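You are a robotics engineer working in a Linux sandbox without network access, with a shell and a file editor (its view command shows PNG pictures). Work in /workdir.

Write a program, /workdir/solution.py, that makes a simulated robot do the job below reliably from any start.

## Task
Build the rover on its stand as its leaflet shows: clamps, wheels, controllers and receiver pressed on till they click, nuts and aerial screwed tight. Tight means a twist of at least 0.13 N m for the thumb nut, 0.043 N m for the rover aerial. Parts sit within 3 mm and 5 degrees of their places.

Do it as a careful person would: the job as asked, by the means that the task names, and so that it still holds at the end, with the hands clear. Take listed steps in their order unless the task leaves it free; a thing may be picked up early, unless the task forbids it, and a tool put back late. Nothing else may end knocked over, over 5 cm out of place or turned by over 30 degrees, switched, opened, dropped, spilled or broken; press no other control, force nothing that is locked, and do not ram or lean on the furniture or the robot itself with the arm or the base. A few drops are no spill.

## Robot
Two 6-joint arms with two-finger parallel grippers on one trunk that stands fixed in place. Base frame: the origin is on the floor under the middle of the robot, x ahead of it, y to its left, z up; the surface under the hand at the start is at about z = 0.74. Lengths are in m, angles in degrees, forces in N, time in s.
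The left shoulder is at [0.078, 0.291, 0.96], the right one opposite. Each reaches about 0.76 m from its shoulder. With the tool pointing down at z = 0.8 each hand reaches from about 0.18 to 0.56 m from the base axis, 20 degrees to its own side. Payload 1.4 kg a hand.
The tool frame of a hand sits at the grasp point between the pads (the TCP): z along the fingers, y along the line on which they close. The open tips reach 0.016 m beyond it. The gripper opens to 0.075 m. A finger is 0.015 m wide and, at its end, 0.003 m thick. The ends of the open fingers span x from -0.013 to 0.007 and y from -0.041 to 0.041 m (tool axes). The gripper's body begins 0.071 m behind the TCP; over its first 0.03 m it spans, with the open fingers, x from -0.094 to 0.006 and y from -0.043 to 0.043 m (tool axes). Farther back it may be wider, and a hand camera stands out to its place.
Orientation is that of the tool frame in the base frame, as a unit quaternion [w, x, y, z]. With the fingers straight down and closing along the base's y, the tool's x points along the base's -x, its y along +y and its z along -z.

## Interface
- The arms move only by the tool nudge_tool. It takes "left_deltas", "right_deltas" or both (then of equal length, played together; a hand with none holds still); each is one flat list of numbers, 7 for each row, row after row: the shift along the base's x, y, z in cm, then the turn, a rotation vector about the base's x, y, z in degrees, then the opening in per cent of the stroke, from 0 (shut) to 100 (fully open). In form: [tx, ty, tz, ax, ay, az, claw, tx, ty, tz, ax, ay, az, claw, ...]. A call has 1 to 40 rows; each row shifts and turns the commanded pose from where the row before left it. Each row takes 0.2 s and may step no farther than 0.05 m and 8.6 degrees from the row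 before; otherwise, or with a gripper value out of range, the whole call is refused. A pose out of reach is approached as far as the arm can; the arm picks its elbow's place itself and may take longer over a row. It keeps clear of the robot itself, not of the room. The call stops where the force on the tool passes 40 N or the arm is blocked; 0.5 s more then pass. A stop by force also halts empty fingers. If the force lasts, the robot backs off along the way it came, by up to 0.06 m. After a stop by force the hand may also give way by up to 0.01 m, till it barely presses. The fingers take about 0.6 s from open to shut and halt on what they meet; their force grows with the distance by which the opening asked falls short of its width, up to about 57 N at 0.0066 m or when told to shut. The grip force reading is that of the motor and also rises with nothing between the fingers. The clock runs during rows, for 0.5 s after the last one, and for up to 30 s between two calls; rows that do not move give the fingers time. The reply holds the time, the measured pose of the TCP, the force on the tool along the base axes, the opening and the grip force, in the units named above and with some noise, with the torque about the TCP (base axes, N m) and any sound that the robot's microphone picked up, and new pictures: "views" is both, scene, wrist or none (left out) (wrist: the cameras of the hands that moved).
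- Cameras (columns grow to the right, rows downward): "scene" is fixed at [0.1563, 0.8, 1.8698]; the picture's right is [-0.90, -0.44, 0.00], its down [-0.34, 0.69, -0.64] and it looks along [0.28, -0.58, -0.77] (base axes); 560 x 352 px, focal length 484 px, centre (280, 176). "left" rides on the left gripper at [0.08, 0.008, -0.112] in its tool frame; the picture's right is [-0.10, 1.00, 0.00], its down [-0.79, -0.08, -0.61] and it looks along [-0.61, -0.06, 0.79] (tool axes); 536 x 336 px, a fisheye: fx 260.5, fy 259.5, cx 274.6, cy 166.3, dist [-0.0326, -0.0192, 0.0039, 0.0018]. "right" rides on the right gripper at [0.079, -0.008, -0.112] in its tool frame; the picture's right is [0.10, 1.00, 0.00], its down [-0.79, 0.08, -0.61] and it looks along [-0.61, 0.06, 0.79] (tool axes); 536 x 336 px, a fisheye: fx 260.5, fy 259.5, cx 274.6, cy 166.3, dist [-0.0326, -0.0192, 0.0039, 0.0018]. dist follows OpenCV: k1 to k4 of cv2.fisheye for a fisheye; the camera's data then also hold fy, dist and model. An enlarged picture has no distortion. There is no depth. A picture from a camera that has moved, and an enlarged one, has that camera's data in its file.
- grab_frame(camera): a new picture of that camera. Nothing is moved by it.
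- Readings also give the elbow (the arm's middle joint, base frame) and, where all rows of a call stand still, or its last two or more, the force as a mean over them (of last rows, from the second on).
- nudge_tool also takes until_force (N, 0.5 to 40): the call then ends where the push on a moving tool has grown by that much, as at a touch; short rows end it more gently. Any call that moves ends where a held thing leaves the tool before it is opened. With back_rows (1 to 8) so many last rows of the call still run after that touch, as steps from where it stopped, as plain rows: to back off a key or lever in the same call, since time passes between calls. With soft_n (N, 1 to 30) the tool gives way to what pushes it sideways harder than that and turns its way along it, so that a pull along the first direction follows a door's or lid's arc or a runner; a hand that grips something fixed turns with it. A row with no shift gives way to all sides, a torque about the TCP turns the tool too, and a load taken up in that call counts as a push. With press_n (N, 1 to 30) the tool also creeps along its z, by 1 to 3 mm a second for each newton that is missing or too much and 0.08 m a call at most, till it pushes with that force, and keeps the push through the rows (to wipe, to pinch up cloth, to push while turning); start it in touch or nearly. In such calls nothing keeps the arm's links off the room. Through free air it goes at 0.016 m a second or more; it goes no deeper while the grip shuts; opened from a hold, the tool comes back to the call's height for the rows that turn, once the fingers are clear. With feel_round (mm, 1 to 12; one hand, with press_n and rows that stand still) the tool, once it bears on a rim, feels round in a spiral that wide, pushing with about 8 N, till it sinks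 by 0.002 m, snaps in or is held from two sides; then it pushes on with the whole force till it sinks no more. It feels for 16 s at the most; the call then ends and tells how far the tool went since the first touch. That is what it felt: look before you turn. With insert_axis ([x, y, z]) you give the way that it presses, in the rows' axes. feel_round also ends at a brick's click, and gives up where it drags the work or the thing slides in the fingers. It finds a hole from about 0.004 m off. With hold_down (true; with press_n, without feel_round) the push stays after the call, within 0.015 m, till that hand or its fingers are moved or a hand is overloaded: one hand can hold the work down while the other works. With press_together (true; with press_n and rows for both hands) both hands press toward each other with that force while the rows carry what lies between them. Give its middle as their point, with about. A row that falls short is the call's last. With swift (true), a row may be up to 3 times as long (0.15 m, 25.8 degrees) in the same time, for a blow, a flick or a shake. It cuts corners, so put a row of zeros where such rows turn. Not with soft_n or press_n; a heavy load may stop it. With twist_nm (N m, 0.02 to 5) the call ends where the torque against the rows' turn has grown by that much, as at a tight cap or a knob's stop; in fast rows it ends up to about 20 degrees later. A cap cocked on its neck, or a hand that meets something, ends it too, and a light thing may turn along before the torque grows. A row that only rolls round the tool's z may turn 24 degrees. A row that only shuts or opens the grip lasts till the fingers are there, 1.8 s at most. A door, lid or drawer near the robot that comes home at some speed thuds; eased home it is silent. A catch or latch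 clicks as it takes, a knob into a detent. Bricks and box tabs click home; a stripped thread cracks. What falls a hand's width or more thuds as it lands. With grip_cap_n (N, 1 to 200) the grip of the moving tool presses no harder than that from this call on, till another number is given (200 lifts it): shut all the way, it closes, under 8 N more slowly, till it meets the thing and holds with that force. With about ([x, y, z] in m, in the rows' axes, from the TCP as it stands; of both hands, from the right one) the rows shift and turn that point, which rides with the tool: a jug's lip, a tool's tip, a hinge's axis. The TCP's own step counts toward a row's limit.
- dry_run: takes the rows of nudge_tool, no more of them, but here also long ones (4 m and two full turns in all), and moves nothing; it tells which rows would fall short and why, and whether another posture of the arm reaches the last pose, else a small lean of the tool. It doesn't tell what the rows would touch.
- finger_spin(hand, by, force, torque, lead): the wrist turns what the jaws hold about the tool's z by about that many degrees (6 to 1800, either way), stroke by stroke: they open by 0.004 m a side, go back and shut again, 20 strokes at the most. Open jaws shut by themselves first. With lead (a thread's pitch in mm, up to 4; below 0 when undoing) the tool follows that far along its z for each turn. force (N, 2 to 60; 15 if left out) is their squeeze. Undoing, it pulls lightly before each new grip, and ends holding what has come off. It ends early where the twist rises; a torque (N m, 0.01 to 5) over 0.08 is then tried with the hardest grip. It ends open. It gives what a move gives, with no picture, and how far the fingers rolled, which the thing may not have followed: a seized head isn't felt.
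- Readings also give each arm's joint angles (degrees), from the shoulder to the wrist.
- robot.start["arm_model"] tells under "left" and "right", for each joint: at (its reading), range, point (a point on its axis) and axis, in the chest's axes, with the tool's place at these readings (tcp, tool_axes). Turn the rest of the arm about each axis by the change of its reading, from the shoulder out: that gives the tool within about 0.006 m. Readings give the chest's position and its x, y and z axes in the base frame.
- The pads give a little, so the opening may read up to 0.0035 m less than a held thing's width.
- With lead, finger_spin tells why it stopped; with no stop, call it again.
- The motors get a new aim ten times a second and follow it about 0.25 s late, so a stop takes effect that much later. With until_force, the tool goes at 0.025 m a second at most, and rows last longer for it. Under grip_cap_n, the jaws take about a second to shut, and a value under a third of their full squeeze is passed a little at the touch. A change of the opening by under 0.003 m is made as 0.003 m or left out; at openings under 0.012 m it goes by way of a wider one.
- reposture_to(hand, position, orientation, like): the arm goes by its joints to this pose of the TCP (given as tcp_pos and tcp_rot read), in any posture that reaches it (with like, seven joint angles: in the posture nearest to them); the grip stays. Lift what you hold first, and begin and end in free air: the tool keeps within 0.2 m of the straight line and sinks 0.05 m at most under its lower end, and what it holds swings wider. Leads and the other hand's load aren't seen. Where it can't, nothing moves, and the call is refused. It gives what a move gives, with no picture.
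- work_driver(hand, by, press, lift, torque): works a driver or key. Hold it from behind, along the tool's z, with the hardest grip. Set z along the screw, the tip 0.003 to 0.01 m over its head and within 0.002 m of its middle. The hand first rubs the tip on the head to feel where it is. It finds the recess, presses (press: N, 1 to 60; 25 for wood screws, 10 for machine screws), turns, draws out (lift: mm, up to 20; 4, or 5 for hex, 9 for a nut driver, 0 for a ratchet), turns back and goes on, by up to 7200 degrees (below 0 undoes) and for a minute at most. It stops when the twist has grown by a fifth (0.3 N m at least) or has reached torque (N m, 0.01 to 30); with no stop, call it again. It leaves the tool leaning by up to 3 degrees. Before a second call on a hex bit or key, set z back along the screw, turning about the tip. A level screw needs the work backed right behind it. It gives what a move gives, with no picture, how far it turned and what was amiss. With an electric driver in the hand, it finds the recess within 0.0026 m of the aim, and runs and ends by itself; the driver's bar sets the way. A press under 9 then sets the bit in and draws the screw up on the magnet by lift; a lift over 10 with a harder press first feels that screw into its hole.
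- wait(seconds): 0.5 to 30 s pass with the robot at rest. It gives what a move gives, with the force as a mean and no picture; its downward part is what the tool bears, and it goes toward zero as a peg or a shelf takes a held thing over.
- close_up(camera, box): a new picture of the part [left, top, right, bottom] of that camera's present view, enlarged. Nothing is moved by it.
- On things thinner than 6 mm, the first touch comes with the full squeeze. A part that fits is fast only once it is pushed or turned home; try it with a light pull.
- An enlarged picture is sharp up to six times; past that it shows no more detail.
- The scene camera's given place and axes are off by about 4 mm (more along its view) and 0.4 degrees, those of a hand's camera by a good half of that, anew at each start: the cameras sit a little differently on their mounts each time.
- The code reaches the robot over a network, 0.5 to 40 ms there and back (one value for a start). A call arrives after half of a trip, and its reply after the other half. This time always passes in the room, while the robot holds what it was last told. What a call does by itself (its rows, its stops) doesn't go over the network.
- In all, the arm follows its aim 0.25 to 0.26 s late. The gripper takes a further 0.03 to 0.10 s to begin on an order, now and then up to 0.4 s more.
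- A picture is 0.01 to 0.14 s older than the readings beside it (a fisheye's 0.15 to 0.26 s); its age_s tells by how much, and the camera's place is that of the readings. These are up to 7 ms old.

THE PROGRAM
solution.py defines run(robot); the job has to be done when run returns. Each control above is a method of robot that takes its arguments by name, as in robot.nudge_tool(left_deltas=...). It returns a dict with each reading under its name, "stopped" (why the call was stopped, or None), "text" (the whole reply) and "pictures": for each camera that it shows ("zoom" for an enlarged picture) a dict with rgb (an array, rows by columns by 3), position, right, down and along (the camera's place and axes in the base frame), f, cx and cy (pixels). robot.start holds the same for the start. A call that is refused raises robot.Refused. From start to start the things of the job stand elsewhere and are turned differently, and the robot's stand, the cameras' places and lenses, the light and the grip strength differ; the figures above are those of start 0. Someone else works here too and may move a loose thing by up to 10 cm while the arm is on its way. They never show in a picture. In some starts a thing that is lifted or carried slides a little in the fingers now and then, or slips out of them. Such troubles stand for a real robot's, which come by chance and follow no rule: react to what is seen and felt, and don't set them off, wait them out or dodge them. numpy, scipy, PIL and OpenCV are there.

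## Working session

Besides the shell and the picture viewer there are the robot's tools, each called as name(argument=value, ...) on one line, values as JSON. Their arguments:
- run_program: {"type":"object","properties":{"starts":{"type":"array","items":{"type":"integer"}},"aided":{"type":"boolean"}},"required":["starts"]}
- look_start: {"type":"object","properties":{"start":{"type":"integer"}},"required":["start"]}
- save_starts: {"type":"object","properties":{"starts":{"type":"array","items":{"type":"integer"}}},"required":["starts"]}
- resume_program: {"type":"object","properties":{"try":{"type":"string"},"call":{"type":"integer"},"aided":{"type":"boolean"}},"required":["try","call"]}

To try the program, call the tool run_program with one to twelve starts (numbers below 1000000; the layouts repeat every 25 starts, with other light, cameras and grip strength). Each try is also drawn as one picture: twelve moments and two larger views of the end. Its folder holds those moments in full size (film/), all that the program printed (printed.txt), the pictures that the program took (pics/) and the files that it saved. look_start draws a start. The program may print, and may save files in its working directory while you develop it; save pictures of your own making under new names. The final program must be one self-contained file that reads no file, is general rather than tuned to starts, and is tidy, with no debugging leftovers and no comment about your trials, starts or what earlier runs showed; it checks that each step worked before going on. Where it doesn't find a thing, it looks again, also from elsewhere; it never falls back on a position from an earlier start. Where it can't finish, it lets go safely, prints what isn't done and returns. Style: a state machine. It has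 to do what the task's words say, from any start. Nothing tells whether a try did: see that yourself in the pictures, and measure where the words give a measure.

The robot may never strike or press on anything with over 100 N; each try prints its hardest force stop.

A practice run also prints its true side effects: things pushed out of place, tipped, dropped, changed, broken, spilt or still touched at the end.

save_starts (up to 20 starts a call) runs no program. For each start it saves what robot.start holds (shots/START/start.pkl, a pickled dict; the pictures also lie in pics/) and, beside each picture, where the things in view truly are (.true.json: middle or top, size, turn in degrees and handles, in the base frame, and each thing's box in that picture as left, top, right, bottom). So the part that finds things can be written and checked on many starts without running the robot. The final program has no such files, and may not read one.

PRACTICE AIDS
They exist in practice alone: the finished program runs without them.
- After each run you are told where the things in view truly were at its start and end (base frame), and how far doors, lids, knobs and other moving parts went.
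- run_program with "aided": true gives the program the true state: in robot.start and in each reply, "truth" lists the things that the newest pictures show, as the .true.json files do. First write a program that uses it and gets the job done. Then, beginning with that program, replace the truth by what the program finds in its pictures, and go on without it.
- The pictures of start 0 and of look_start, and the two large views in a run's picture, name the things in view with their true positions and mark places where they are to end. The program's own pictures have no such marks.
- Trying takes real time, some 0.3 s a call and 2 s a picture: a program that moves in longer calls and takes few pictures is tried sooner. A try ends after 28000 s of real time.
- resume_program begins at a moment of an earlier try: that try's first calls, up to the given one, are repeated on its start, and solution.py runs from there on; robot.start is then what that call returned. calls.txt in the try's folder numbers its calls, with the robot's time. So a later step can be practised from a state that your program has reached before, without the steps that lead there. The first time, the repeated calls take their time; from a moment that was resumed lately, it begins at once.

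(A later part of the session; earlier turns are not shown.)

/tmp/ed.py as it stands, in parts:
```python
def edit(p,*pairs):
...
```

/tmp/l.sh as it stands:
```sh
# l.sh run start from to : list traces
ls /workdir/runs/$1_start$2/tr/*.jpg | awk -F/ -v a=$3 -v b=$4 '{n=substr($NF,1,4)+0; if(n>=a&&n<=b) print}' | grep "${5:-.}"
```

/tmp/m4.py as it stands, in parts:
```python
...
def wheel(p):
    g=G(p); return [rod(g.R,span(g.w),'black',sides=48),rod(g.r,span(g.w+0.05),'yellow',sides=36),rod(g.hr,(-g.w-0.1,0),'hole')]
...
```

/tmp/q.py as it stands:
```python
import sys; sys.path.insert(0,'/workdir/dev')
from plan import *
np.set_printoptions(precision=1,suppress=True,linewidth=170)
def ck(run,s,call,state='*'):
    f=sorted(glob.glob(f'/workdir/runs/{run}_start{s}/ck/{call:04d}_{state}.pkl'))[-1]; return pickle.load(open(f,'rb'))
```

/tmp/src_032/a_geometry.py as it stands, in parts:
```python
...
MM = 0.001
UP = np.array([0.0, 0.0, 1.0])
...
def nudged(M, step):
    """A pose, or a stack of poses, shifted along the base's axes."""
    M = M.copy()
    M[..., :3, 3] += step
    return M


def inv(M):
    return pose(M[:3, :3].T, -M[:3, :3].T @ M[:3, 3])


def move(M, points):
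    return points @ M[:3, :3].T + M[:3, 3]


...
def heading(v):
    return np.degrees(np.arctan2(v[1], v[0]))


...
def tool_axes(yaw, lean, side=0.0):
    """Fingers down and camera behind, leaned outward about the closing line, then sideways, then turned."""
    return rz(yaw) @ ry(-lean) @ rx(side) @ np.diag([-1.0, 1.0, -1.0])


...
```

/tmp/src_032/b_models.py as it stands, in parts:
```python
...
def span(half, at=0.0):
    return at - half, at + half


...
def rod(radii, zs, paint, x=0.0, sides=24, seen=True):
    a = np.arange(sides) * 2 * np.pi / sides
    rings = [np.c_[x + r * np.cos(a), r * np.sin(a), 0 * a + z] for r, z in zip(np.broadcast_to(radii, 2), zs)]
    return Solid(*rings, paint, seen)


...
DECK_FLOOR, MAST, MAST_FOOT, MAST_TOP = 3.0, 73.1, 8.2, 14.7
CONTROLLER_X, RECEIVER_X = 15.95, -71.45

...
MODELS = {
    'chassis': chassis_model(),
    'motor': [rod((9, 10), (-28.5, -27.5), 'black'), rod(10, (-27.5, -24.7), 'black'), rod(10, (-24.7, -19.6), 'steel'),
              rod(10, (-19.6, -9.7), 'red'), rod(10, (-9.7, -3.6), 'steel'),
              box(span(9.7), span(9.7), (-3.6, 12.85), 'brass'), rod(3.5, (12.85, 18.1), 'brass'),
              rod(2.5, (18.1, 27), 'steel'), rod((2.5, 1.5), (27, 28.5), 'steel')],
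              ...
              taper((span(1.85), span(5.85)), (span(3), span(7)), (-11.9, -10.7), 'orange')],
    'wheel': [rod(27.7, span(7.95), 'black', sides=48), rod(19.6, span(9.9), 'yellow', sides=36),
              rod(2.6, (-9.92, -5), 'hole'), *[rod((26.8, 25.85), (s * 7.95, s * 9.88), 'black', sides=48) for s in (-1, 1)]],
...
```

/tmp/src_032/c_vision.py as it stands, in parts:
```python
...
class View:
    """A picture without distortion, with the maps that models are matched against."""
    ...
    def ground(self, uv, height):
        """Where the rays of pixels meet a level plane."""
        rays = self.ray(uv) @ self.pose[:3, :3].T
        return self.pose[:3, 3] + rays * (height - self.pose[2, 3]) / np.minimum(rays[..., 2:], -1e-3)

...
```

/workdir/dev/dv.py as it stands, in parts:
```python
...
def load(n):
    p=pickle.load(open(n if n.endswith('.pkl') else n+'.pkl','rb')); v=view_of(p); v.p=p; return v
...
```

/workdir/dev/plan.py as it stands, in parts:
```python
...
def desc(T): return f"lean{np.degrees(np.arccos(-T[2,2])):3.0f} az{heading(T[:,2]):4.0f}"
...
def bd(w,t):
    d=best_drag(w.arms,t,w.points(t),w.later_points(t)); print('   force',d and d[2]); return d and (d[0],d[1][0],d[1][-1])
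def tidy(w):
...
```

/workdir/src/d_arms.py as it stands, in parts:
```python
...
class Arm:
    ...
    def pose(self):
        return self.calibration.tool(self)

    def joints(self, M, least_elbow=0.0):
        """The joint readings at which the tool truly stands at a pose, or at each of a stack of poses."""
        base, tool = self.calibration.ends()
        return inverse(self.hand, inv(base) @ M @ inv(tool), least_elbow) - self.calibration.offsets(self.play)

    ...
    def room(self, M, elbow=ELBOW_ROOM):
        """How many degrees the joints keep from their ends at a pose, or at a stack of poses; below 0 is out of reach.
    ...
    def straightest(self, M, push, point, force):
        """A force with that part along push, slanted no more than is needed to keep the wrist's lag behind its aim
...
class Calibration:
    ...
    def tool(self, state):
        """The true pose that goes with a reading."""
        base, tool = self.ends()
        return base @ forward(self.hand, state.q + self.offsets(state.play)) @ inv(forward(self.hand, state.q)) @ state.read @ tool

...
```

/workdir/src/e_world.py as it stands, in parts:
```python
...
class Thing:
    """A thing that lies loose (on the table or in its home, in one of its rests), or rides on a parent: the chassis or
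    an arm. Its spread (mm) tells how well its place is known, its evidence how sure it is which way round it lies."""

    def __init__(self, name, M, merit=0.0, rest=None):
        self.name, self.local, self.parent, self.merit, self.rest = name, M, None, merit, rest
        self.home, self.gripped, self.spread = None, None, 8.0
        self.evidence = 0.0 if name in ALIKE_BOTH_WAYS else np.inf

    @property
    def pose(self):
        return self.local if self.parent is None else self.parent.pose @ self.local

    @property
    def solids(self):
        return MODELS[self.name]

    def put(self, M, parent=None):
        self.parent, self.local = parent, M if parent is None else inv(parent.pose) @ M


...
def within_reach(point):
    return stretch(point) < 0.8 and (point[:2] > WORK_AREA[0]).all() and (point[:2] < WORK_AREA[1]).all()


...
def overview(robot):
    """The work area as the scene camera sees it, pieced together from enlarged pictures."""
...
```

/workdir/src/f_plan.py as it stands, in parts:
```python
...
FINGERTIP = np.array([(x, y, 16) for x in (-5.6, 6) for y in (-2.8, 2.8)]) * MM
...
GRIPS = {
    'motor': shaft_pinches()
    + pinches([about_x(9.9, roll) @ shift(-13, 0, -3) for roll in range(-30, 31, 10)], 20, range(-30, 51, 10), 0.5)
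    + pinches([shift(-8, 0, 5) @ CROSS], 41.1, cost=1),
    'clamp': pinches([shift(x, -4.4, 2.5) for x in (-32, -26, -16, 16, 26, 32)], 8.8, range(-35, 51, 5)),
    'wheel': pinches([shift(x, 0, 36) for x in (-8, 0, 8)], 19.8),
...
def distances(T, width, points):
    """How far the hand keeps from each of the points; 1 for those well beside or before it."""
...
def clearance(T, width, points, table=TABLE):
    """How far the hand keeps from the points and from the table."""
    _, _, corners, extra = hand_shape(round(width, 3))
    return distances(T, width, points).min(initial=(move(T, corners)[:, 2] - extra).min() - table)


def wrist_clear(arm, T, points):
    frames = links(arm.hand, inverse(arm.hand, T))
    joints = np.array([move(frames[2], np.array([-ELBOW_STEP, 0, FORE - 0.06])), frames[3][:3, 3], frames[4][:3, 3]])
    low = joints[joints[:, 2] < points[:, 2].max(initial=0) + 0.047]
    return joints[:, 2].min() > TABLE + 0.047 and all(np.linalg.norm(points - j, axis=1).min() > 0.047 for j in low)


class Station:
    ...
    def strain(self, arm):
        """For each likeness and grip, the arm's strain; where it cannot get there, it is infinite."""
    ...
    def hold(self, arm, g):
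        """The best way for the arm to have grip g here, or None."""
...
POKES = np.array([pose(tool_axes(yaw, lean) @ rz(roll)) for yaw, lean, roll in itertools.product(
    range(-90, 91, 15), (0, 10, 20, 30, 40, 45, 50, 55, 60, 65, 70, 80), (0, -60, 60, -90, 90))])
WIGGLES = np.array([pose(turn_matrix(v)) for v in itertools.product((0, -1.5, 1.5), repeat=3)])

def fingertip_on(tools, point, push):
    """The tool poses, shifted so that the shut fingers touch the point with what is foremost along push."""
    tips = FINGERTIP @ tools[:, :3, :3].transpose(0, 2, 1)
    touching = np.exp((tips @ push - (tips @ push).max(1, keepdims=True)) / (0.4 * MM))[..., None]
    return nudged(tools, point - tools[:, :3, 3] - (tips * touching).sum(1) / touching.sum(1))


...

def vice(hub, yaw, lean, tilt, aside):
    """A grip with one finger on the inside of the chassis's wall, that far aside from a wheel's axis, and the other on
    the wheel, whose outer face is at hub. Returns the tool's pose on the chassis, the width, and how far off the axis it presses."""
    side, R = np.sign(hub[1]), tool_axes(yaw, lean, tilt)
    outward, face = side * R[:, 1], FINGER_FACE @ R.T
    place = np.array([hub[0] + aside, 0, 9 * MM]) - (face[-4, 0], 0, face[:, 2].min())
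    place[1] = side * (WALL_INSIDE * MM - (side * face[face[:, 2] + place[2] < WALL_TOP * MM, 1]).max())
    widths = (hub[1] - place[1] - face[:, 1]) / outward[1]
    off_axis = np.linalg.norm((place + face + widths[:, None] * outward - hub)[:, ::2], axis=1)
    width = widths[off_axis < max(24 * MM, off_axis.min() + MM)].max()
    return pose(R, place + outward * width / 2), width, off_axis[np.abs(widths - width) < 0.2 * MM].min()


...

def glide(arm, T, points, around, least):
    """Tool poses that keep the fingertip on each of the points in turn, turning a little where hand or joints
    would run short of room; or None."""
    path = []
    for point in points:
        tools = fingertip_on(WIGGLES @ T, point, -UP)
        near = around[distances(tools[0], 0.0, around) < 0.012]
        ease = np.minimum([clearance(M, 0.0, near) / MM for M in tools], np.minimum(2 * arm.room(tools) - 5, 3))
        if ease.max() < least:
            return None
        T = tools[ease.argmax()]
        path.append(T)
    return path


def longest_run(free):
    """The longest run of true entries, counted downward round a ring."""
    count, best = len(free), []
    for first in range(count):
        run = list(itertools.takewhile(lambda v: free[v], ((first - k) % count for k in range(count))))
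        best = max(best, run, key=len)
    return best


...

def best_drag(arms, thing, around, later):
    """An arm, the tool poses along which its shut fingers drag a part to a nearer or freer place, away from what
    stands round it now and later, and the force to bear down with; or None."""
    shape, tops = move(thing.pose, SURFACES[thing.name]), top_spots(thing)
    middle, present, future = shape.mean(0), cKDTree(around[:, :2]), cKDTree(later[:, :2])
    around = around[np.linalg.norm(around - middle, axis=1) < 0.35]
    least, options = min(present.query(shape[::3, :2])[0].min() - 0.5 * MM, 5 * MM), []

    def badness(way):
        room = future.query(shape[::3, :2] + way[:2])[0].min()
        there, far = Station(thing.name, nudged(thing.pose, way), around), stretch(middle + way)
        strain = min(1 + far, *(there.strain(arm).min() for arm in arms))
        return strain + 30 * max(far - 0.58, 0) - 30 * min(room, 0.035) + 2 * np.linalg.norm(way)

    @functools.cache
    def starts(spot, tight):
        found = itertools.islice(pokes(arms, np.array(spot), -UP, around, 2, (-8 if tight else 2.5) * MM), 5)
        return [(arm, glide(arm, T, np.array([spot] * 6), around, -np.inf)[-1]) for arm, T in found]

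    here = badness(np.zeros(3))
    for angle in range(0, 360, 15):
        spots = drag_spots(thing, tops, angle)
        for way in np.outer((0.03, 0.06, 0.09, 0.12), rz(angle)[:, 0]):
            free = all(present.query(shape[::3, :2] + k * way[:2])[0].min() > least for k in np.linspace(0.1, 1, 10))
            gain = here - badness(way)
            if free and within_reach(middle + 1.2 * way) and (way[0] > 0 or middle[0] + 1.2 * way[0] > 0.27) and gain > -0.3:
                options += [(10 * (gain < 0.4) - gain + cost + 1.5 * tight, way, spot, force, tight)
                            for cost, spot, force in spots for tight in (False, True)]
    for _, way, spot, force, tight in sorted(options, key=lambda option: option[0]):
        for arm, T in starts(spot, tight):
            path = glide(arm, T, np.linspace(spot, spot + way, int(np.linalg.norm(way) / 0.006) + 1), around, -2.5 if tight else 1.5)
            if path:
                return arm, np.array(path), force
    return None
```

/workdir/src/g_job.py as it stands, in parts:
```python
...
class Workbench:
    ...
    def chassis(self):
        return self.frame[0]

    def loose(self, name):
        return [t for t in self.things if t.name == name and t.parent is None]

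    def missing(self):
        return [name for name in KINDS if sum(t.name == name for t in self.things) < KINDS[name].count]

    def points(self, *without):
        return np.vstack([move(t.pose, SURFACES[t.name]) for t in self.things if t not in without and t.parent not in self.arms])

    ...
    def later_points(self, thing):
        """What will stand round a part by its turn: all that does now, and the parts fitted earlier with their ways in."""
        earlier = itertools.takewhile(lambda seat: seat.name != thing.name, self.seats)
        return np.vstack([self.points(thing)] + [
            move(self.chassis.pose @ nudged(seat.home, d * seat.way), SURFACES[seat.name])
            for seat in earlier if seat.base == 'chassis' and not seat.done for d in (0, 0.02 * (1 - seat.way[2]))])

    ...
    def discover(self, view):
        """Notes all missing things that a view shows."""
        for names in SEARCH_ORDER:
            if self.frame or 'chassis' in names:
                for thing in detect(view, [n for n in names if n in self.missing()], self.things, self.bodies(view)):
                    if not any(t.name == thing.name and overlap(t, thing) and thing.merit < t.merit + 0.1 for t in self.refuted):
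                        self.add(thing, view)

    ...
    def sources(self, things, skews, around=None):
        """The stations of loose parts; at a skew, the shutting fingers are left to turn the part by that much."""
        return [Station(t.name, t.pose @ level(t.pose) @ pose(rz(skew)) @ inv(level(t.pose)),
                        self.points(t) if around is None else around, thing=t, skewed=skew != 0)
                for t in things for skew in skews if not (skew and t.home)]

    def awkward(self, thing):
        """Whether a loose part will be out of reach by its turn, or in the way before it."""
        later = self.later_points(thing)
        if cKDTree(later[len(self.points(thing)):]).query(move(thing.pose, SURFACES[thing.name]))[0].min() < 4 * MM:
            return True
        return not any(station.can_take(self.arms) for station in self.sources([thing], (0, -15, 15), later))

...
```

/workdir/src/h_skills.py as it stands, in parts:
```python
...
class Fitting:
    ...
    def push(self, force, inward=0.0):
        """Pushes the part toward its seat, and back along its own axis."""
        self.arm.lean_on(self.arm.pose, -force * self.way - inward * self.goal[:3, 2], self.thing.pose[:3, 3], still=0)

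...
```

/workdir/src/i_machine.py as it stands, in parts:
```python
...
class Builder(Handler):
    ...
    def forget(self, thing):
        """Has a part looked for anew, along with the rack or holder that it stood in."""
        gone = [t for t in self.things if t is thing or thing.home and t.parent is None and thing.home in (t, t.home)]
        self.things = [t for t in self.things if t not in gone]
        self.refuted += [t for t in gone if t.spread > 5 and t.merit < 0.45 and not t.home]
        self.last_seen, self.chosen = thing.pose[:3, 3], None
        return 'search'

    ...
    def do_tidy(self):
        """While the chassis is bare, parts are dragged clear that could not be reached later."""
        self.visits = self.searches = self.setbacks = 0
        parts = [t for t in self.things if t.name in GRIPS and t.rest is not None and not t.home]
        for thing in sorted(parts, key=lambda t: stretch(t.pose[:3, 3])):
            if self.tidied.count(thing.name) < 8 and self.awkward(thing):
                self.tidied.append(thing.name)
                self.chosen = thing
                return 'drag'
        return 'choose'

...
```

```bash
cd /workdir/dev; cat > /tmp/t1.py <<'EOF'
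exec(open('/tmp/q.py').read())
builtins.say=print
w=ck('032',22,83,'choose'); w.refuted=[]
print(w.missing(), w.chassis.pose[:3,3]*1000)
for f in sorted(glob.glob('/workdir/runs/032_start22/tr/00*_round.pkl')):
    d=pickle.load(open(f,'rb')); v=View(d['rgb'],d['f'],d['centre'],d['pose'])
    n=len(w.things); w.discover(v); print(f[-14:],v.ground(v.size/2,TABLE)*1000,len(w.things)-n)
for t in w.loose('controller'):
    print(t.pose[:3,3]*1000,w.awkward(t))
    if w.awkward(t): 
        d=bd(w,t); print(d and (d[0].hand,desc(d[1]),(d[2]-d[1])[:3,3]*1000))
EOF
python /tmp/t1.py; python -c "
import pickle;from PIL import Image
Image.fromarray(pickle.load(open('/workdir/runs/032_start22/overview.pkl','rb'))[0]).save('/tmp/a.png')"
```

```text
[] [ 492.1 -155.9  772.5]
0052_round.pkl [ 465.  -224.2  740. ] 0
0055_round.pkl [ 637.2 -203.4  740. ] 0
0058_round.pkl [ 833.9 -225.4  740. ] 0
0061_round.pkl [ 840.5 -443.5  740. ] 0
0063_round.pkl [ 563.1 -366.2  740. ] 0
0065_round.pkl [ 462.5 -452.4  740. ] 0
0068_round.pkl [ 445.7 -658.7  740. ] 0
0071_round.pkl [ 630.6 -643.8  740. ] 0
0074_round.pkl [ 889.  -671.7  740. ] 0
0076_round.pkl [849.3 -11.2 740. ] 0
0080_round.pkl [ 618.7 -132.7  740. ] 0
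0083_round.pkl [442.6  -9.2 740. ] 0
[ 348.4 -293.2  739.8] False
[478.7 459.1 740. ] False
```

View /tmp/a.png

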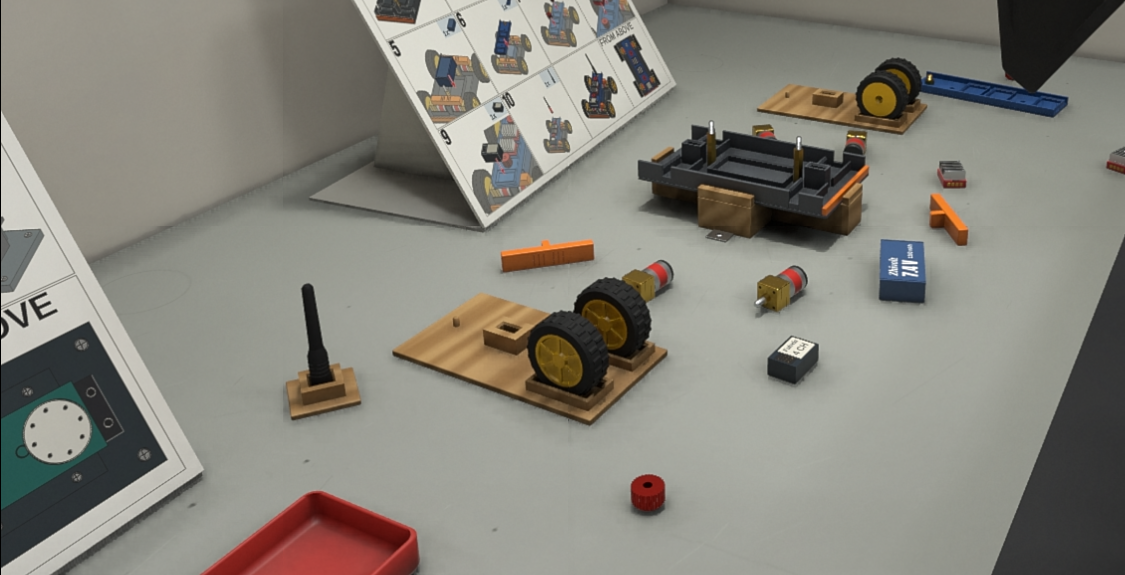

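```bash
cd /workdir/dev; cat > /tmp/e3.py <<'EOF'
from ed import edit
edit('e_world.py',
("""    def put(self, M, parent=None):""","""    @property
    def doubtful(self):
        return self.merit < 0.45 and self.spread > 5 and not self.home

    def put(self, M, parent=None):"""))
edit('i_machine.py',
("[t for t in gone if t.spread > 5 and t.merit < 0.45 and not t.home]","[t for t in gone if t.doubtful]"),
('''"""While the chassis is bare, parts are dragged clear that could not be reached later."""''','''"""While the chassis is bare, doubtful finds are checked and parts are dragged clear that could not be reached later."""'''),
("< 8 and self.awkward(thing):","< 8 and (thing.doubtful or self.awkward(thing)):"))
EOF
python /tmp/e3.py; cat > /tmp/t1.py <<'EOF'
exec(open('/tmp/q.py').read())
w=ck('032',22,83,'choose'); w.refuted=[]
t=w.loose('controller')[1]
for yaw in (0,45,90,135):
    t.put(pose(rz(yaw),(0.211,-0.427,TABLE)))
    a=w.awkward(t); print(yaw,a)
    if a:
        d=bd(w,t); print(d and (d[0].hand,desc(d[1]),(d[2]-d[1])[:3,3]*1000))
print('---16')
builtins.say=print
w=ck('032',16,99,'search'); w.refuted=[]; print(w.missing(),w.chassis.pose[:3,3]*1000)
d=pickle.load(open('/workdir/runs/032_start16/tr/0101_round.pkl','rb')); v=View(d['rgb'],d['f'],d['centre'],d['pose'])
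w.discover(v)
for t in w.loose('battery'):
    print((inv(w.chassis.pose)@t.pose)[:3,3]*1000,heading(t.pose[:,0]),w.awkward(t))
    for k in range(3):
        if w.awkward(t):
            t0=time.time(); d=bd(w,t); print(d and (d[0].hand,desc(d[1]),(d[2]-d[1])[:3,3]*1000),time.time()-t0)
            if d: t.put(nudged(t.pose,(d[2]-d[1])[:3,3]))
EOF
python /tmp/t1.py; cp ../runs/032_start16/tr/0101_round.jpg /tmp/a.jpg; python -c "
from PIL import Image; Image.open('/tmp/a.jpg').save('/tmp/a.png')"
```

```text
0 False
45 False
90 False
135 False
---16
['battery'] [ 560.3 -172.3  772.5]
   found battery [ 614.2 -253.3  739.1] 0.6576214357646106
[ 53.5 -81.3 -33.4] 99.23863674118644 True
   force 0.0
('right', 'lean 30 az   0', array([-21.2,  21.2,   0. ])) 10.70077919960022
   force 0.0
('right', 'lean 20 az   0', array([ 0.4, 30.1, -0. ])) 9.928420782089233
   force 0.0
('right', 'lean 17 az  31', array([27.8,  7. ,  0. ])) 232.83218955993652
```

View /tmp/a.png

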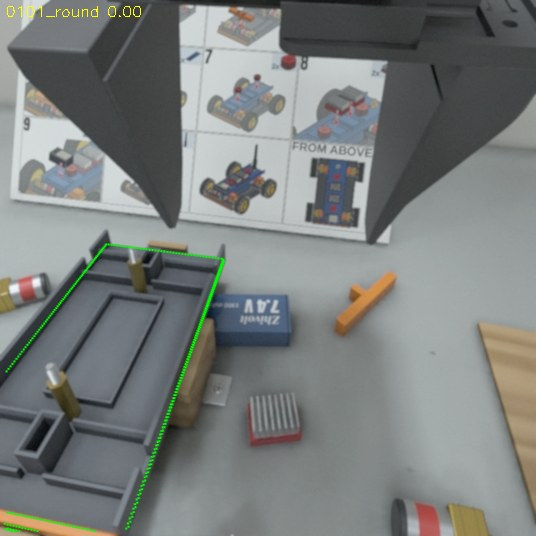

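```bash
cd /workdir; bash /tmp/l.sh 032 16 0 102 'found b|found c|STATE|dragged|see battery|TROUBLE' | cut -c1-170 | grep -v "see chassis" | head -60; python -c "
import pickle;from PIL import Image
Image.fromarray(pickle.load(open('/workdir/runs/032_start16/overview.pkl','rb'))[0]).save('/tmp/a.png')"
```

```text
(no output)
```

View /tmp/a.png

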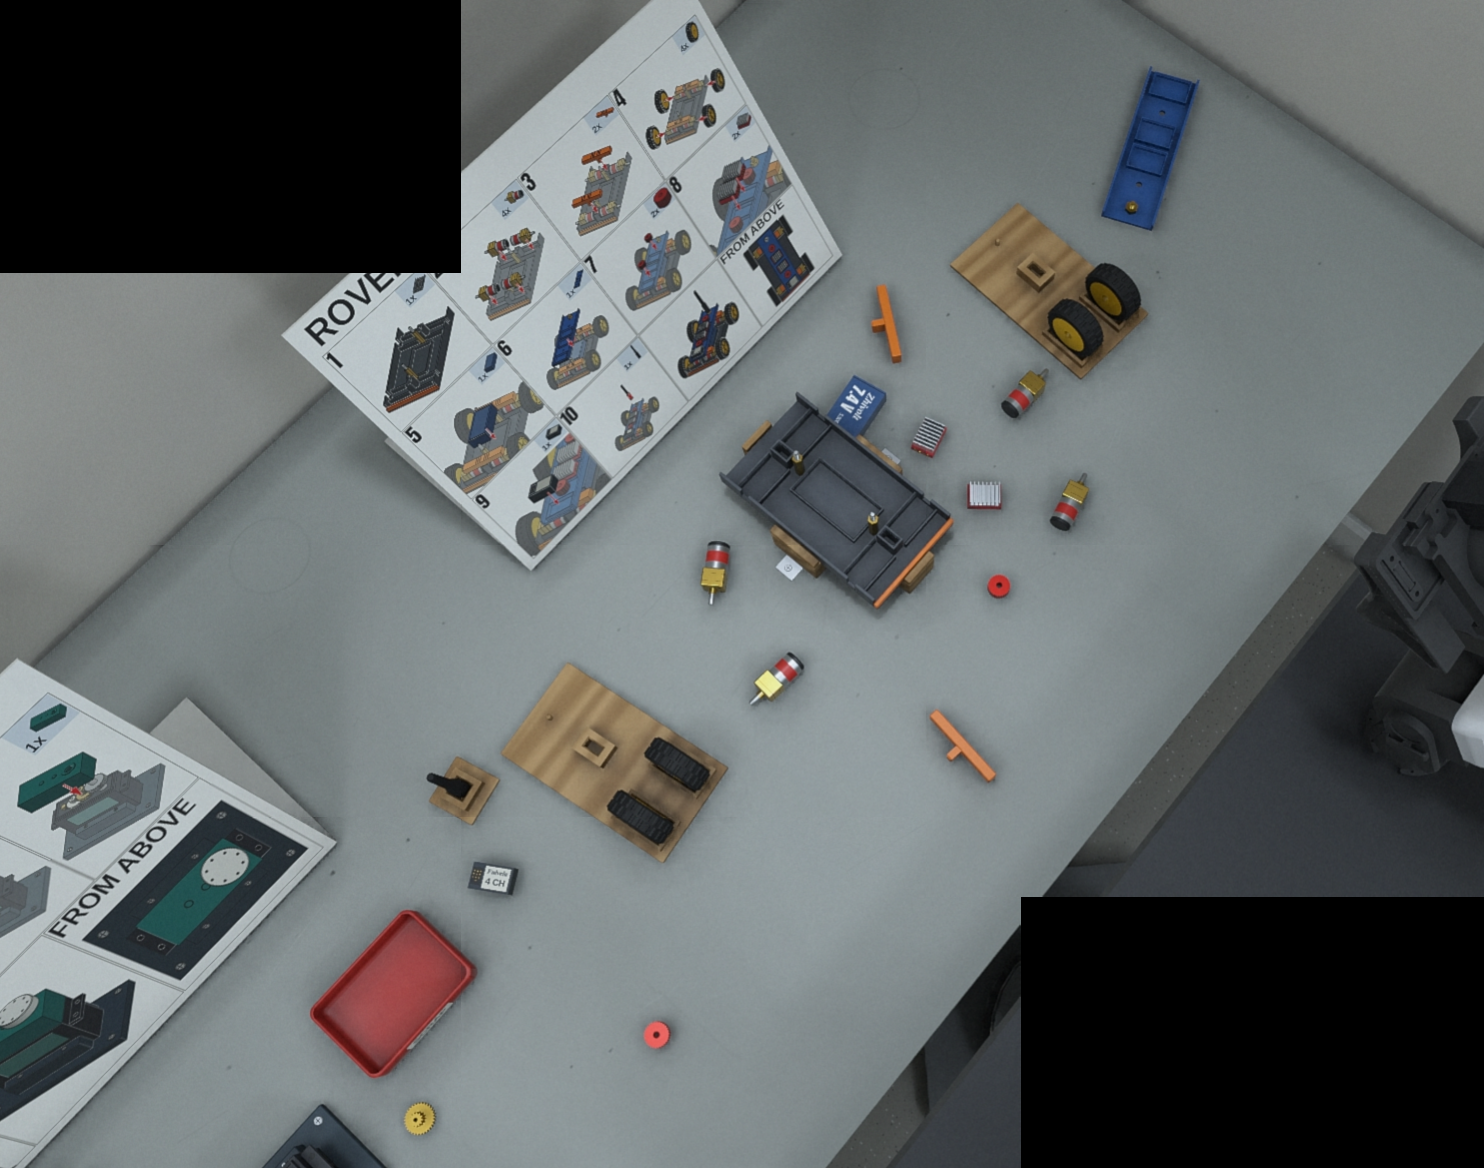

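```bash
cd /workdir/dev; cat > /tmp/e4.py <<'EOF'
from ed import edit
edit('f_plan.py',
("""    middle, present, future = shape.mean(0), cKDTree(around[:, :2]), cKDTree(later[:, :2])
""","""    middle, present, above, future = shape.mean(0), cKDTree(around), cKDTree(around[:, :2]), cKDTree(later[:, :2])
"""),
("min(present.query(shape[::3, :2])[0].min() - 0.5 * MM, 5 * MM), []","min(present.query(shape[::3])[0].min() - 0.5 * MM, 5 * MM), []"),
("""    here = badness(np.zeros(3))
""","""    def free(way):
        passes = all(present.query(shape[::3] + k * way)[0].min() > least for k in np.linspace(0.1, 1, 10))
        on_table = within_reach(middle + 1.2 * way) and (way[0] > 0 or middle[0] + 1.2 * way[0] > 0.27)
        return passes and on_table and above.query(shape[::3, :2] + way[:2])[0].min() > least

    here = badness(np.zeros(3))
"""),
(("            free = all(present.query","                options +="),"""            gain = here - badness(way) if free(way) else -np.inf
            if gain > -0.3:
"""))
EOF
python /tmp/e4.py; cat > /tmp/t1.py <<'EOF'
exec(open('/tmp/q.py').read())
w=ck('032',16,99,'search'); w.refuted=[]; print(w.missing(),w.chassis.pose[:3,3]*1000)
d=pickle.load(open('/workdir/runs/032_start16/tr/0101_round.pkl','rb')); v=View(d['rgb'],d['f'],d['centre'],d['pose'])
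w.discover(v)
for t in w.things: print(t.name,(t.pose-w.chassis.pose)[:3,3]*1000,round(t.merit,2))
tidy(w)
EOF
timeout 500 python /tmp/t1.py
```

```text
['battery'] [ 560.3 -172.3  772.5]
chassis [0. 0. 0.] 0.71
rack [-56.9 287.4 -32.4] 0.75
wheel [-61.1 313.1   0.6] 0.0
wheel [-53.9 261.6   0.7] 0.0
rack [ -56.2 -296.9  -32.7] 0.68
wheel [ -54.8 -270.8    0.1] 0.0
wheel [ -58.  -322.7    0.4] 0.0
holder [ 76.6 396.4 -32.4] 0.85
aerial [ 76.6 396.4 -29.1] 0.0
deck [  20.6 -487.7  -32.5] 0.63
clamp [  94.6 -170.5  -27.4] 0.84
motor [ 43.  117.5 -22.6] 0.76
nut [-186.8  430.8  -32.6] 0.74
motor [-155.3 -147.4  -22.8] 0.72
receiver [  3.2 431.1 -32.4] 0.71
motor [ -56.4 -205.4  -23. ] 0.67
motor [-62.9 155.4 -22.7] 0.66
nut [-155.1  -39.4  -36.4] 0.62
clamp [-222.7   95.8  -24.6] 0.5
controller [ -15.6 -109.7  -32.5] 0.37
controller [-91.  -98.8 -32.9] 0.37
battery [ 53.8 -81.1 -33.4] 0.66
   force 2.5
 TIDY battery [ 614. -253.] 25.6s r lean 30 az   0 lean 30 az   0 [ 15. -26.]
   force 0.0
 TIDY battery [ 629. -279.] 2.7s r lean 40 az   0 lean 40 az   0 [-30.   0.]
   force 0.0
 TIDY battery [ 599. -279.] 3.2s r lean 30 az   2 lean 30 az   2 [-15. -26.]
tidy done 4.3s
```

```bash
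cd /workdir/dev; ls -d ../runs/*_start83* ../runs/*_start8 ../runs/*_start33 ../runs/*_start58 2>/dev/null; ls ../runs/029_start83/ck | head -20; cat > /tmp/t2.py <<'EOF'
exec(open('/tmp/q.py').read())
w=ck('029',83,0,'survey')
f=sorted(glob.glob('/workdir/runs/029_start83/ck/*_choose.pkl'))[0]; w=pickle.load(open(f,'rb')); w.refuted=[]
for a in w.arms: a.tried=[]; a.wall=w.chassis.pose[1,3]-0.61
print(f,w.chassis.pose[:3,3]*1000)
for t in w.things: print(t.name,(t.pose-w.chassis.pose)[:3,3]*1000,round(heading(t.pose[:,0])),round(t.merit,2))
pickle.dump(w,open('/tmp/w83.pkl','wb'))
EOF
python /tmp/t2.py; python -c "
import pickle;from PIL import Image
Image.fromarray(pickle.load(open('/workdir/runs/029_start83/overview.pkl','rb'))[0]).save('/tmp/a.png')"
```

```text
../runs/010_start8
../runs/013_start8
../runs/015_start8
../runs/019_start8
../runs/020_start8
../runs/025_start33
../runs/028_start58
../runs/029_start83
0000_survey.pkl
0016_calibrate.pkl
0063_drag.pkl
0063_tidy.pkl
0071_drag.pkl
0071_plan.pkl
0071_tidy.pkl
0081_search.pkl
0087_drag.pkl
0087_plan.pkl
0087_tidy.pkl
0094_drag.pkl
0094_plan.pkl
0094_tidy.pkl
0105_search.pkl
0109_drag.pkl
0109_plan.pkl
0109_tidy.pkl
0116_drag.pkl
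0116_plan.pkl
/workdir/runs/029_start83/ck/0182_choose.pkl [ 607.8 -136.7  772.5]
chassis [0. 0. 0.] 0 0.8
rack [-41.3 309.5 -32.5] 2 0.73
wheel [-42.4 335.8   0.3] 2 0.0
wheel [-41.1 283.8   0.8] 2 0.0
rack [ -51.3 -292.8  -32.6] 2 0.72
wheel [ -52.3 -266.5    0.2] -178 0.0
wheel [ -50.7 -318.5    0.7] -178 0.0
holder [ 85.9 426.9 -32.4] 21 0.88
aerial [ 85.8 426.9 -29.1] 21 0.0
battery [  88.  -156.6  -32.7] -7 0.84
deck [-148.1 -450.3  -32.3] 141 0.75
nut [-250.9  329.5  -32.6] 7 0.97
nut [-180.7 -270.4  -32.6] 1 0.87
clamp [-175.3 -173.5  -24.6] 176 0.85
receiver [-55.  416.6 -32.4] -35 0.83
motor [ -25.  -143.7  -22.7] -56 0.8
clamp [-191.2    5.   -24.6] 1 0.79
motor [ -77.1 -178.1  -22.7] -95 0.76
motor [-82.8 152.1 -22.5] -10 0.76
motor [ 69.4 152.5 -22.6] -72 0.74
controller [-115.4  -89.7  -32.5] 144 0.56
controller [134.8  24.2 -32.5] 119 0.46
```

View /tmp/a.png

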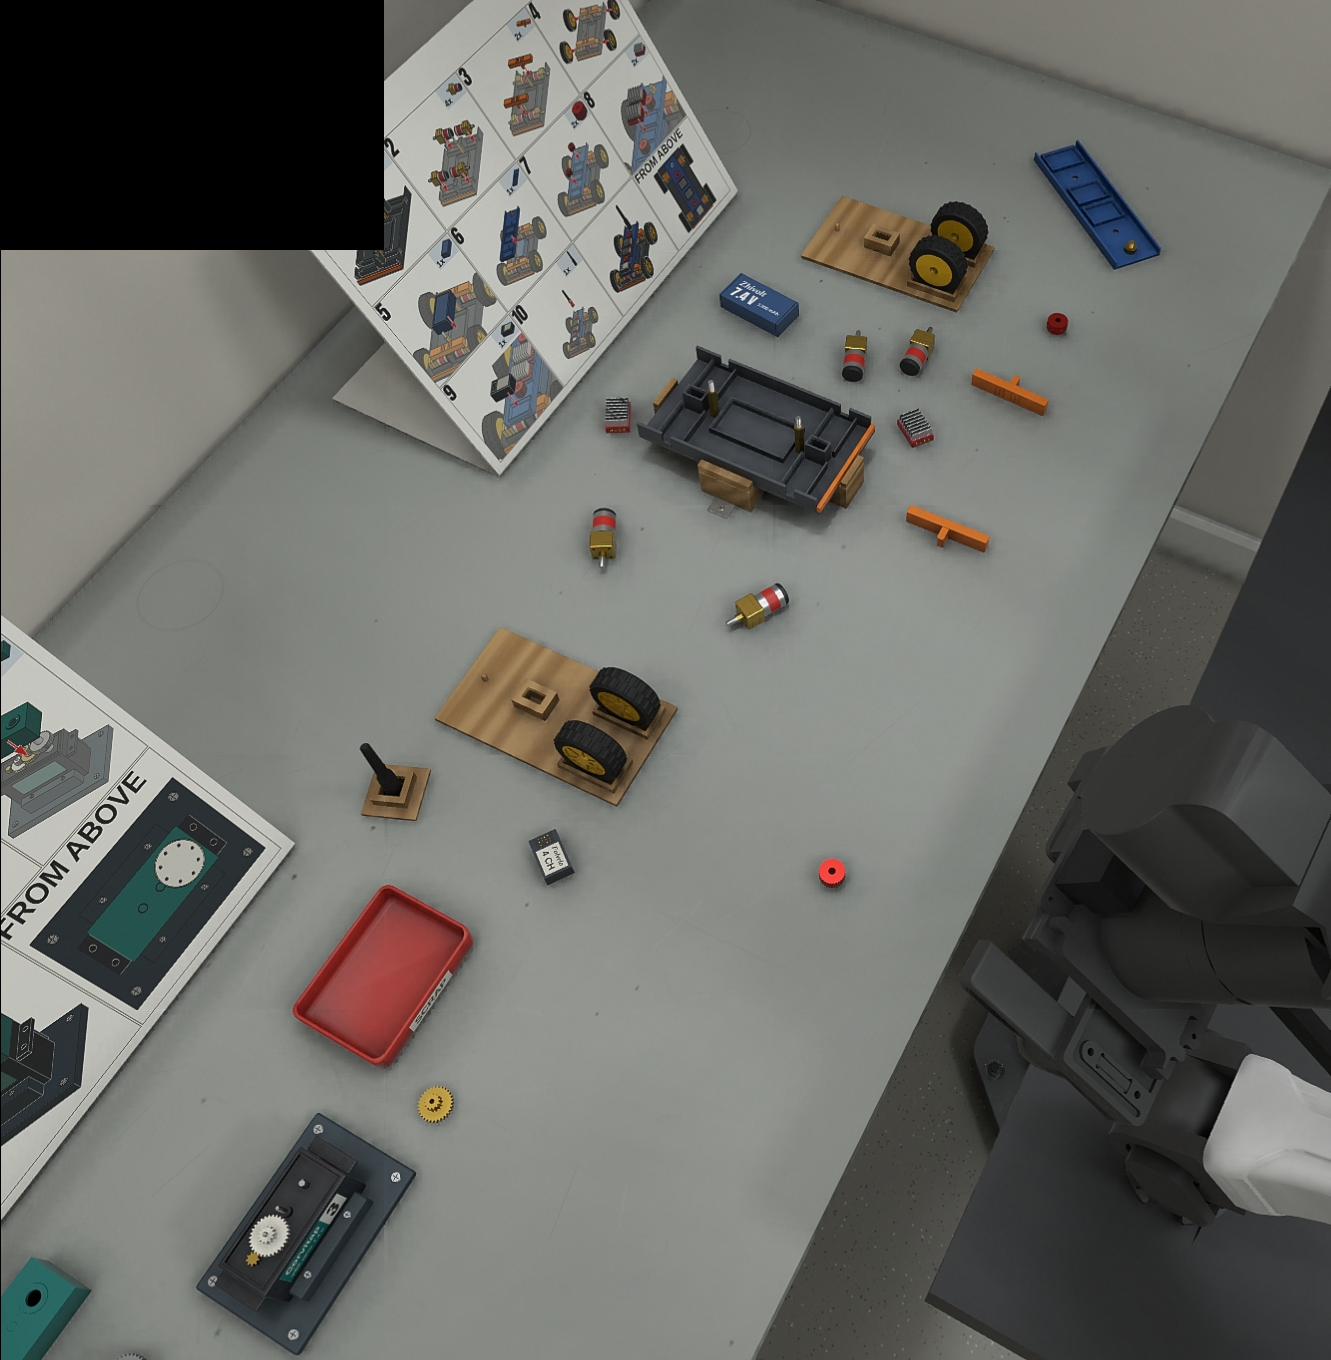

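```bash
cd /workdir/dev; cat > /tmp/t3.py <<'EOF'
exec(open('/tmp/q.py').read())
w=pickle.load(open('/tmp/w83.pkl','rb')); t=w.loose('controller')[1]
around=w.points(t); c=t.pose[:3,3]; around=around[np.linalg.norm(around-c,axis=1)<0.32]
grid=list(itertools.product(range(-60,61,10),range(20,66,4),range(-120,121,15)))
G=np.array([pose(tool_axes(y,l)@rz(r)) for y,l,r in grid])
def on(tools,point,tips0):
    tips=tips0@tools[:,:3,:3].transpose(0,2,1); push=-UP
    touching=np.exp((tips@push-(tips@push).max(1,keepdims=True))/(0.4*MM))[...,None]
    return nudged(tools,point-tools[:,:3,3]-(tips*touching).sum(1)/touching.sum(1))
for label,pt in (('left of',c+np.array([0,0.026,0.009])),('right of',c+np.array([0,-0.026,0.009])),('top',c+np.array([0,0,0.0165]))):
  for width,side in ((0,0),(0.075,1),(0.075,-1),(0.04,1),(0.04,-1)):
    tips0=FINGERTIP if not side else np.array([(x,side*(width/2/MM+y),16) for x in(-5.6,6) for y in (0,2.8)])*MM
    T=on(G,pt,tips0); best=[]
    for a in w.arms:
        r=a.room(T)
        for i in np.nonzero(r>0)[0]:
            cl=clearance(T[i],width,around)/MM
            best.append((min(r[i],cl),a.hand,grid[i],round(r[i],1),round(cl,1)))
    best.sort(reverse=True); print(label,width,side,[b[1:] for b in best[:2]],sum(b[0]>2 for b in best),flush=True)
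EOF
timeout 550 python /tmp/t3.py | sed 's/np.float64//g'
```

```text
left of 0 0 [('right', (30, 52, -45), (5.4), (-5.6)), ('right', (0, 56, 30), (8.7), (-7.3))] 0
left of 0.075 1 [('right', (30, 60, -30), (6.9), (-6.1)), ('right', (0, 64, -60), (5.3), (-6.2))] 0
left of 0.075 -1 [('right', (10, 60, 30), (8.4), (-5.1)), ('right', (20, 60, 45), (11.8), (-6.2))] 0
left of 0.04 1 [('right', (0, 64, -75), (3.9), (-6.4)), ('right', (30, 56, -45), (7.5), (-8.2))] 0
left of 0.04 -1 [('right', (10, 56, 45), (7.3), (-4.9)), ('right', (0, 56, 45), (3.6), (-5.2))] 0
right of 0 0 [('right', (0, 44, 60), (1.6), (-2.6)), ('right', (40, 52, -30), (7.9), (-3.2))] 0
right of 0.075 1 [('right', (20, 52, 0), (1.5), (-1.8)), ('right', (30, 56, 0), (0.4), (-4.2))] 0
right of 0.075 -1 [('right', (20, 56, 45), (12.7), (-3.9)), ('right', (50, 56, 0), (15.4), (-5.5))] 0
right of 0.04 1 [('right', (30, 52, -30), (1.5), (-3.7)), ('right', (40, 52, -45), (1.7), (-4.2))] 0
right of 0.04 -1 [('right', (20, 52, 60), (6.7), (-2.5)), ('right', (0, 48, 60), (1.3), (-4.9))] 0
top 0 0 [('right', (20, 48, 75), (4.5), (-2.9)), ('right', (10, 52, -60), (6.6), (-4.0))] 0
top 0.075 1 [('right', (10, 56, -45), (5.3), (-0.6)), ('right', (20, 56, -30), (6.9), (-2.0))] 0
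top 0.075 -1 [('right', (40, 60, 45), (2.0), (-3.1)), ('right', (-10, 60, 45), (5.3), (-3.3))] 0
top 0.04 1 [('right', (10, 56, -60), (11.2), (-2.7)), ('right', (40, 52, -60), (6.8), (-3.5))] 0
top 0.04 -1 [('right', (-10, 56, 45), (5.8), (-1.2)), ('right', (-10, 60, 30), (8.2), (-1.3))] 0
```

```bash
cd /workdir/dev; cp -r ../src /tmp/src_033a; cat > /tmp/e5.py <<'EOF'
from ed import edit
edit('f_plan.py',
(("def fingertip_on(tools","def vice(hub"),'''class Probe:
    """What a hand touches things with: its shut fingertips, or the tyre of a wheel that sits in it at the pose wheel."""

    def __init__(self, wheel=None):
        self.wheel, self.width = wheel, 0.0 if wheel is None else GRIPS['wheel'][0].width
        self.tips = FINGERTIP if wheel is None else move(wheel, MODELS['wheel'][0].corners)

    def on(self, tools, point, push):
        """The tool poses, shifted so that they touch the point with what is foremost along push."""
        tips = self.tips @ tools[:, :3, :3].transpose(0, 2, 1)
        touching = np.exp((tips @ push - (tips @ push).max(1, keepdims=True)) / (0.4 * MM))[..., None]
        return nudged(tools, point - tools[:, :3, 3] - (tips * touching).sum(1) / touching.sum(1))

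    def tyre_distances(self, T, points):
        if self.wheel is None:
            return np.ones(len(points))
        x, y, z = move(inv(T @ self.wheel), points).T
        return np.maximum(np.hypot(x, y) - TYRE * MM, np.abs(z) - self.width / 2)

    def near(self, T, points):
        return points[np.minimum(distances(T, self.width, points), self.tyre_distances(T, points)) < 0.012]

    def clearance(self, T, points):
        return self.tyre_distances(T, points).min(initial=clearance(T, self.width, points))


def pokes(arms, point, push, around, force, probe=Probe()):
    """The arms and poses in which a probe can press on a point along the direction push, best first."""
    usable = (POKES[:, :3, 2] @ push > 0.3) & ((probe.wheel is None) | (np.abs(POKES[:, 2, 1]) < 0.2))
    tools = probe.on(POKES[usable], point, push)
    around, found = around[np.linalg.norm(around - point, axis=1) < 0.32], []
    for arm in arms:
        rooms = np.minimum(arm.room(tools), arm.room(nudged(tools, -0.025 * push)))
        for T, room in zip(tools[rooms > 2], rooms[rooms > 2]):
            pushed, excess = arm.straightest(T, push, point, force) if force > 5 else (push, 0)
            slant = np.linalg.norm(np.cross(pushed, push)) / force
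            found.append((arm.strain(T, room) + 1 - T[:3, 2] @ push + 0.3 * abs(T[2, 1]) + 2 * slant + 3 * excess, arm, T))
    for _, arm, T in sorted(found, key=lambda f: f[0]):
        if all(probe.clearance(nudged(T, -d * push), around) > 2.5 * MM for d in (0, 0.012, 0.025)) and wrist_clear(arm, T, around):
            yield arm, T


'''),
(("def glide(arm","def longest_run"),'''def glide(arm, probe, T, points, around):
    """Tool poses that keep a probe on each of the points in turn, turning a little where hand or joints
    would run short of room; or None."""
    path = []
    for point in points:
        tools = probe.on(WIGGLES @ T, point, -UP)
        near = probe.near(tools[0], around)
        ease = np.minimum([probe.clearance(M, near) / MM for M in tools], np.minimum(2 * arm.room(tools) - 5, 3))
        if ease.max() < 1.5:
            return None
        T = tools[ease.argmax()]
        path.append(T)
    return path


'''),
('''def best_drag(arms, thing, around, later):
    """An arm, the tool poses along which its shut fingers drag a part''','''def best_drag(arms, thing, around, later, probe=Probe()):
    """An arm, the tool poses along which its probe drags a part'''),
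(("    @functools.cache\n    def starts","    def free(way)"),'''    @functools.cache
    def starts(spot):
        found = itertools.islice(pokes(arms, np.array(spot), -UP, around, 2, probe), 5)
        return [(arm, glide(arm, probe, T, np.array([spot] * 6), around)) for arm, T in found]

'''),
(("                options += [(10 *",None),'''                options += [(10 * (gain < 0.4) - gain + cost, way, spot, force)
                            for cost, spot, force in spots if force or probe.wheel is None]
    for _, way, spot, force in sorted(options, key=lambda option: option[0]):
        for arm, start in starts(spot):
            path = start and glide(arm, probe, start[-1], np.linspace(spot, spot + way, int(np.linalg.norm(way) / 0.006) + 1), around)
            if path:
                return arm, np.array(path), force
    return None
'''))
edit('b_models.py',("CONTROLLER_X, RECEIVER_X = 15.95, -71.45","CONTROLLER_X, RECEIVER_X, TYRE = 15.95, -71.45, 27.7"),("[rod(27.7, span(7.95)","[rod(TYRE, span(7.95)"))
EOF
python /tmp/e5.py; cat > /tmp/t4.py <<'EOF'
exec(open('/tmp/q.py').read())
w=pickle.load(open('/tmp/w83.pkl','rb')); t=w.loose('controller')[1]
t0=time.time(); print(bd(w,t),time.time()-t0)
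for wh in w.loose('wheel'):
  st=w.sources([wh],(0,))[0]
  for a in w.arms:
    H_=[(g,st.hold(a,g)) for g in range(len(GRIPS['wheel']))]; H_=[(g,h) for g,h in H_ if h]
    print(a.hand,(wh.pose-w.chassis.pose)[:2,3]*1000,[(desc(h.tool),round(h.cost,1)) for g,h in H_ if g<36][::2])
wh=w.loose('wheel')[2]; st=w.sources([wh],(0,))[0]; a=w.arms[1]
for g in range(len(GRIPS['wheel'])):
    h=st.hold(a,g)
    if h and round(np.degrees(np.arccos(-h.tool[2,2])))in(20,40,50):
        t0=time.time(); d=best_drag([a],t,w.points(t),w.later_points(t),Probe(inv(h.tool)@h.part))
        print(g,desc(h.tool),d and (desc(d[1][0]),desc(d[1][-1]),(d[1][-1]-d[1][0])[:3,3]*1000,a.joints(d[1])[:,2].min()),time.time()-t0,flush=True)
EOF
timeout 550 python /tmp/t4.py | sed 's/np.float64//g'
```

```text
   force None
None 23.315470457077026
left [-42.4 335.8] [('lean  6 az  -4', (0.6)), ('lean 16 az  -1', (0.0)), ('lean 26 az   0', (0.0)), ('lean 36 az   1', (0.0)), ('lean 46 az   1', (0.0)), ('lean 56 az   1', (0.1))]
right [-42.4 335.8] []
left [-41.1 283.8] [('lean 11 az  -2', (0.2)), ('lean 21 az  -0', (0.0)), ('lean 31 az   0', (0.0)), ('lean 41 az   1', (0.0)), ('lean 51 az   1', (0.0))]
right [-41.1 283.8] []
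left [ -52.3 -266.5] []
right [ -52.3 -266.5] [('lean 10 az  -1', (0.1)), ('lean 20 az   0', (0.0)), ('lean 30 az   1', (0.0)), ('lean 40 az   1', (0.0)), ('lean 50 az   1', (0.0))]
left [ -50.7 -318.5] []
right [ -50.7 -318.5] [('lean 10 az  -1', (0.5)), ('lean 20 az   0', (0.0)), ('lean 30 az   1', (0.0)), ('lean 40 az   1', (0.0)), ('lean 50 az   1', (0.0))]
21 lean 20 az   0 ('lean 65 az  45', 'lean 66 az  51', array([ 4.2, 26.2,  0.1]), (37.87303221238022)) 7.231037855148315
29 lean 40 az   1 ('lean 69 az  58', 'lean 67 az  47', array([  -4.4, -115.5,    0.4]), (35.20643463990897)) 2.594409465789795
33 lean 50 az   1 None 2.669024705886841
57 lean 20 az   0 ('lean 65 az  45', 'lean 60 az  49', array([-2.2, 26.3,  2.1]), (38.034604696933165)) 7.848608732223511
65 lean 40 az   1 ('lean 65 az  45', 'lean 65 az  50', array([ 4.6, 26.4,  0.5]), (39.03582708873889)) 5.040690183639526
69 lean 50 az   1 ('lean 65 az  45', 'lean 66 az  51', array([ 4.2, 26.3,  0.1]), (38.933333941534876)) 5.0673439502716064
93 lean 20 az   0 ('lean 65 az  45', 'lean 62 az  51', array([-14.9,  16.9,   1.8]), (45.35113395914041)) 4.344205379486084
101 lean 40 az   1 ('lean 65 az  45', 'lean 63 az  52', array([-15.9,  17.7,   1.1]), (45.02860873389746)) 5.896843194961548
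105 lean 50 az   1 ('lean 65 az  45', 'lean 62 az  51', array([-15.4,  18. ,   1.5]), (42.519731473587406)) 3.4596714973449707
```

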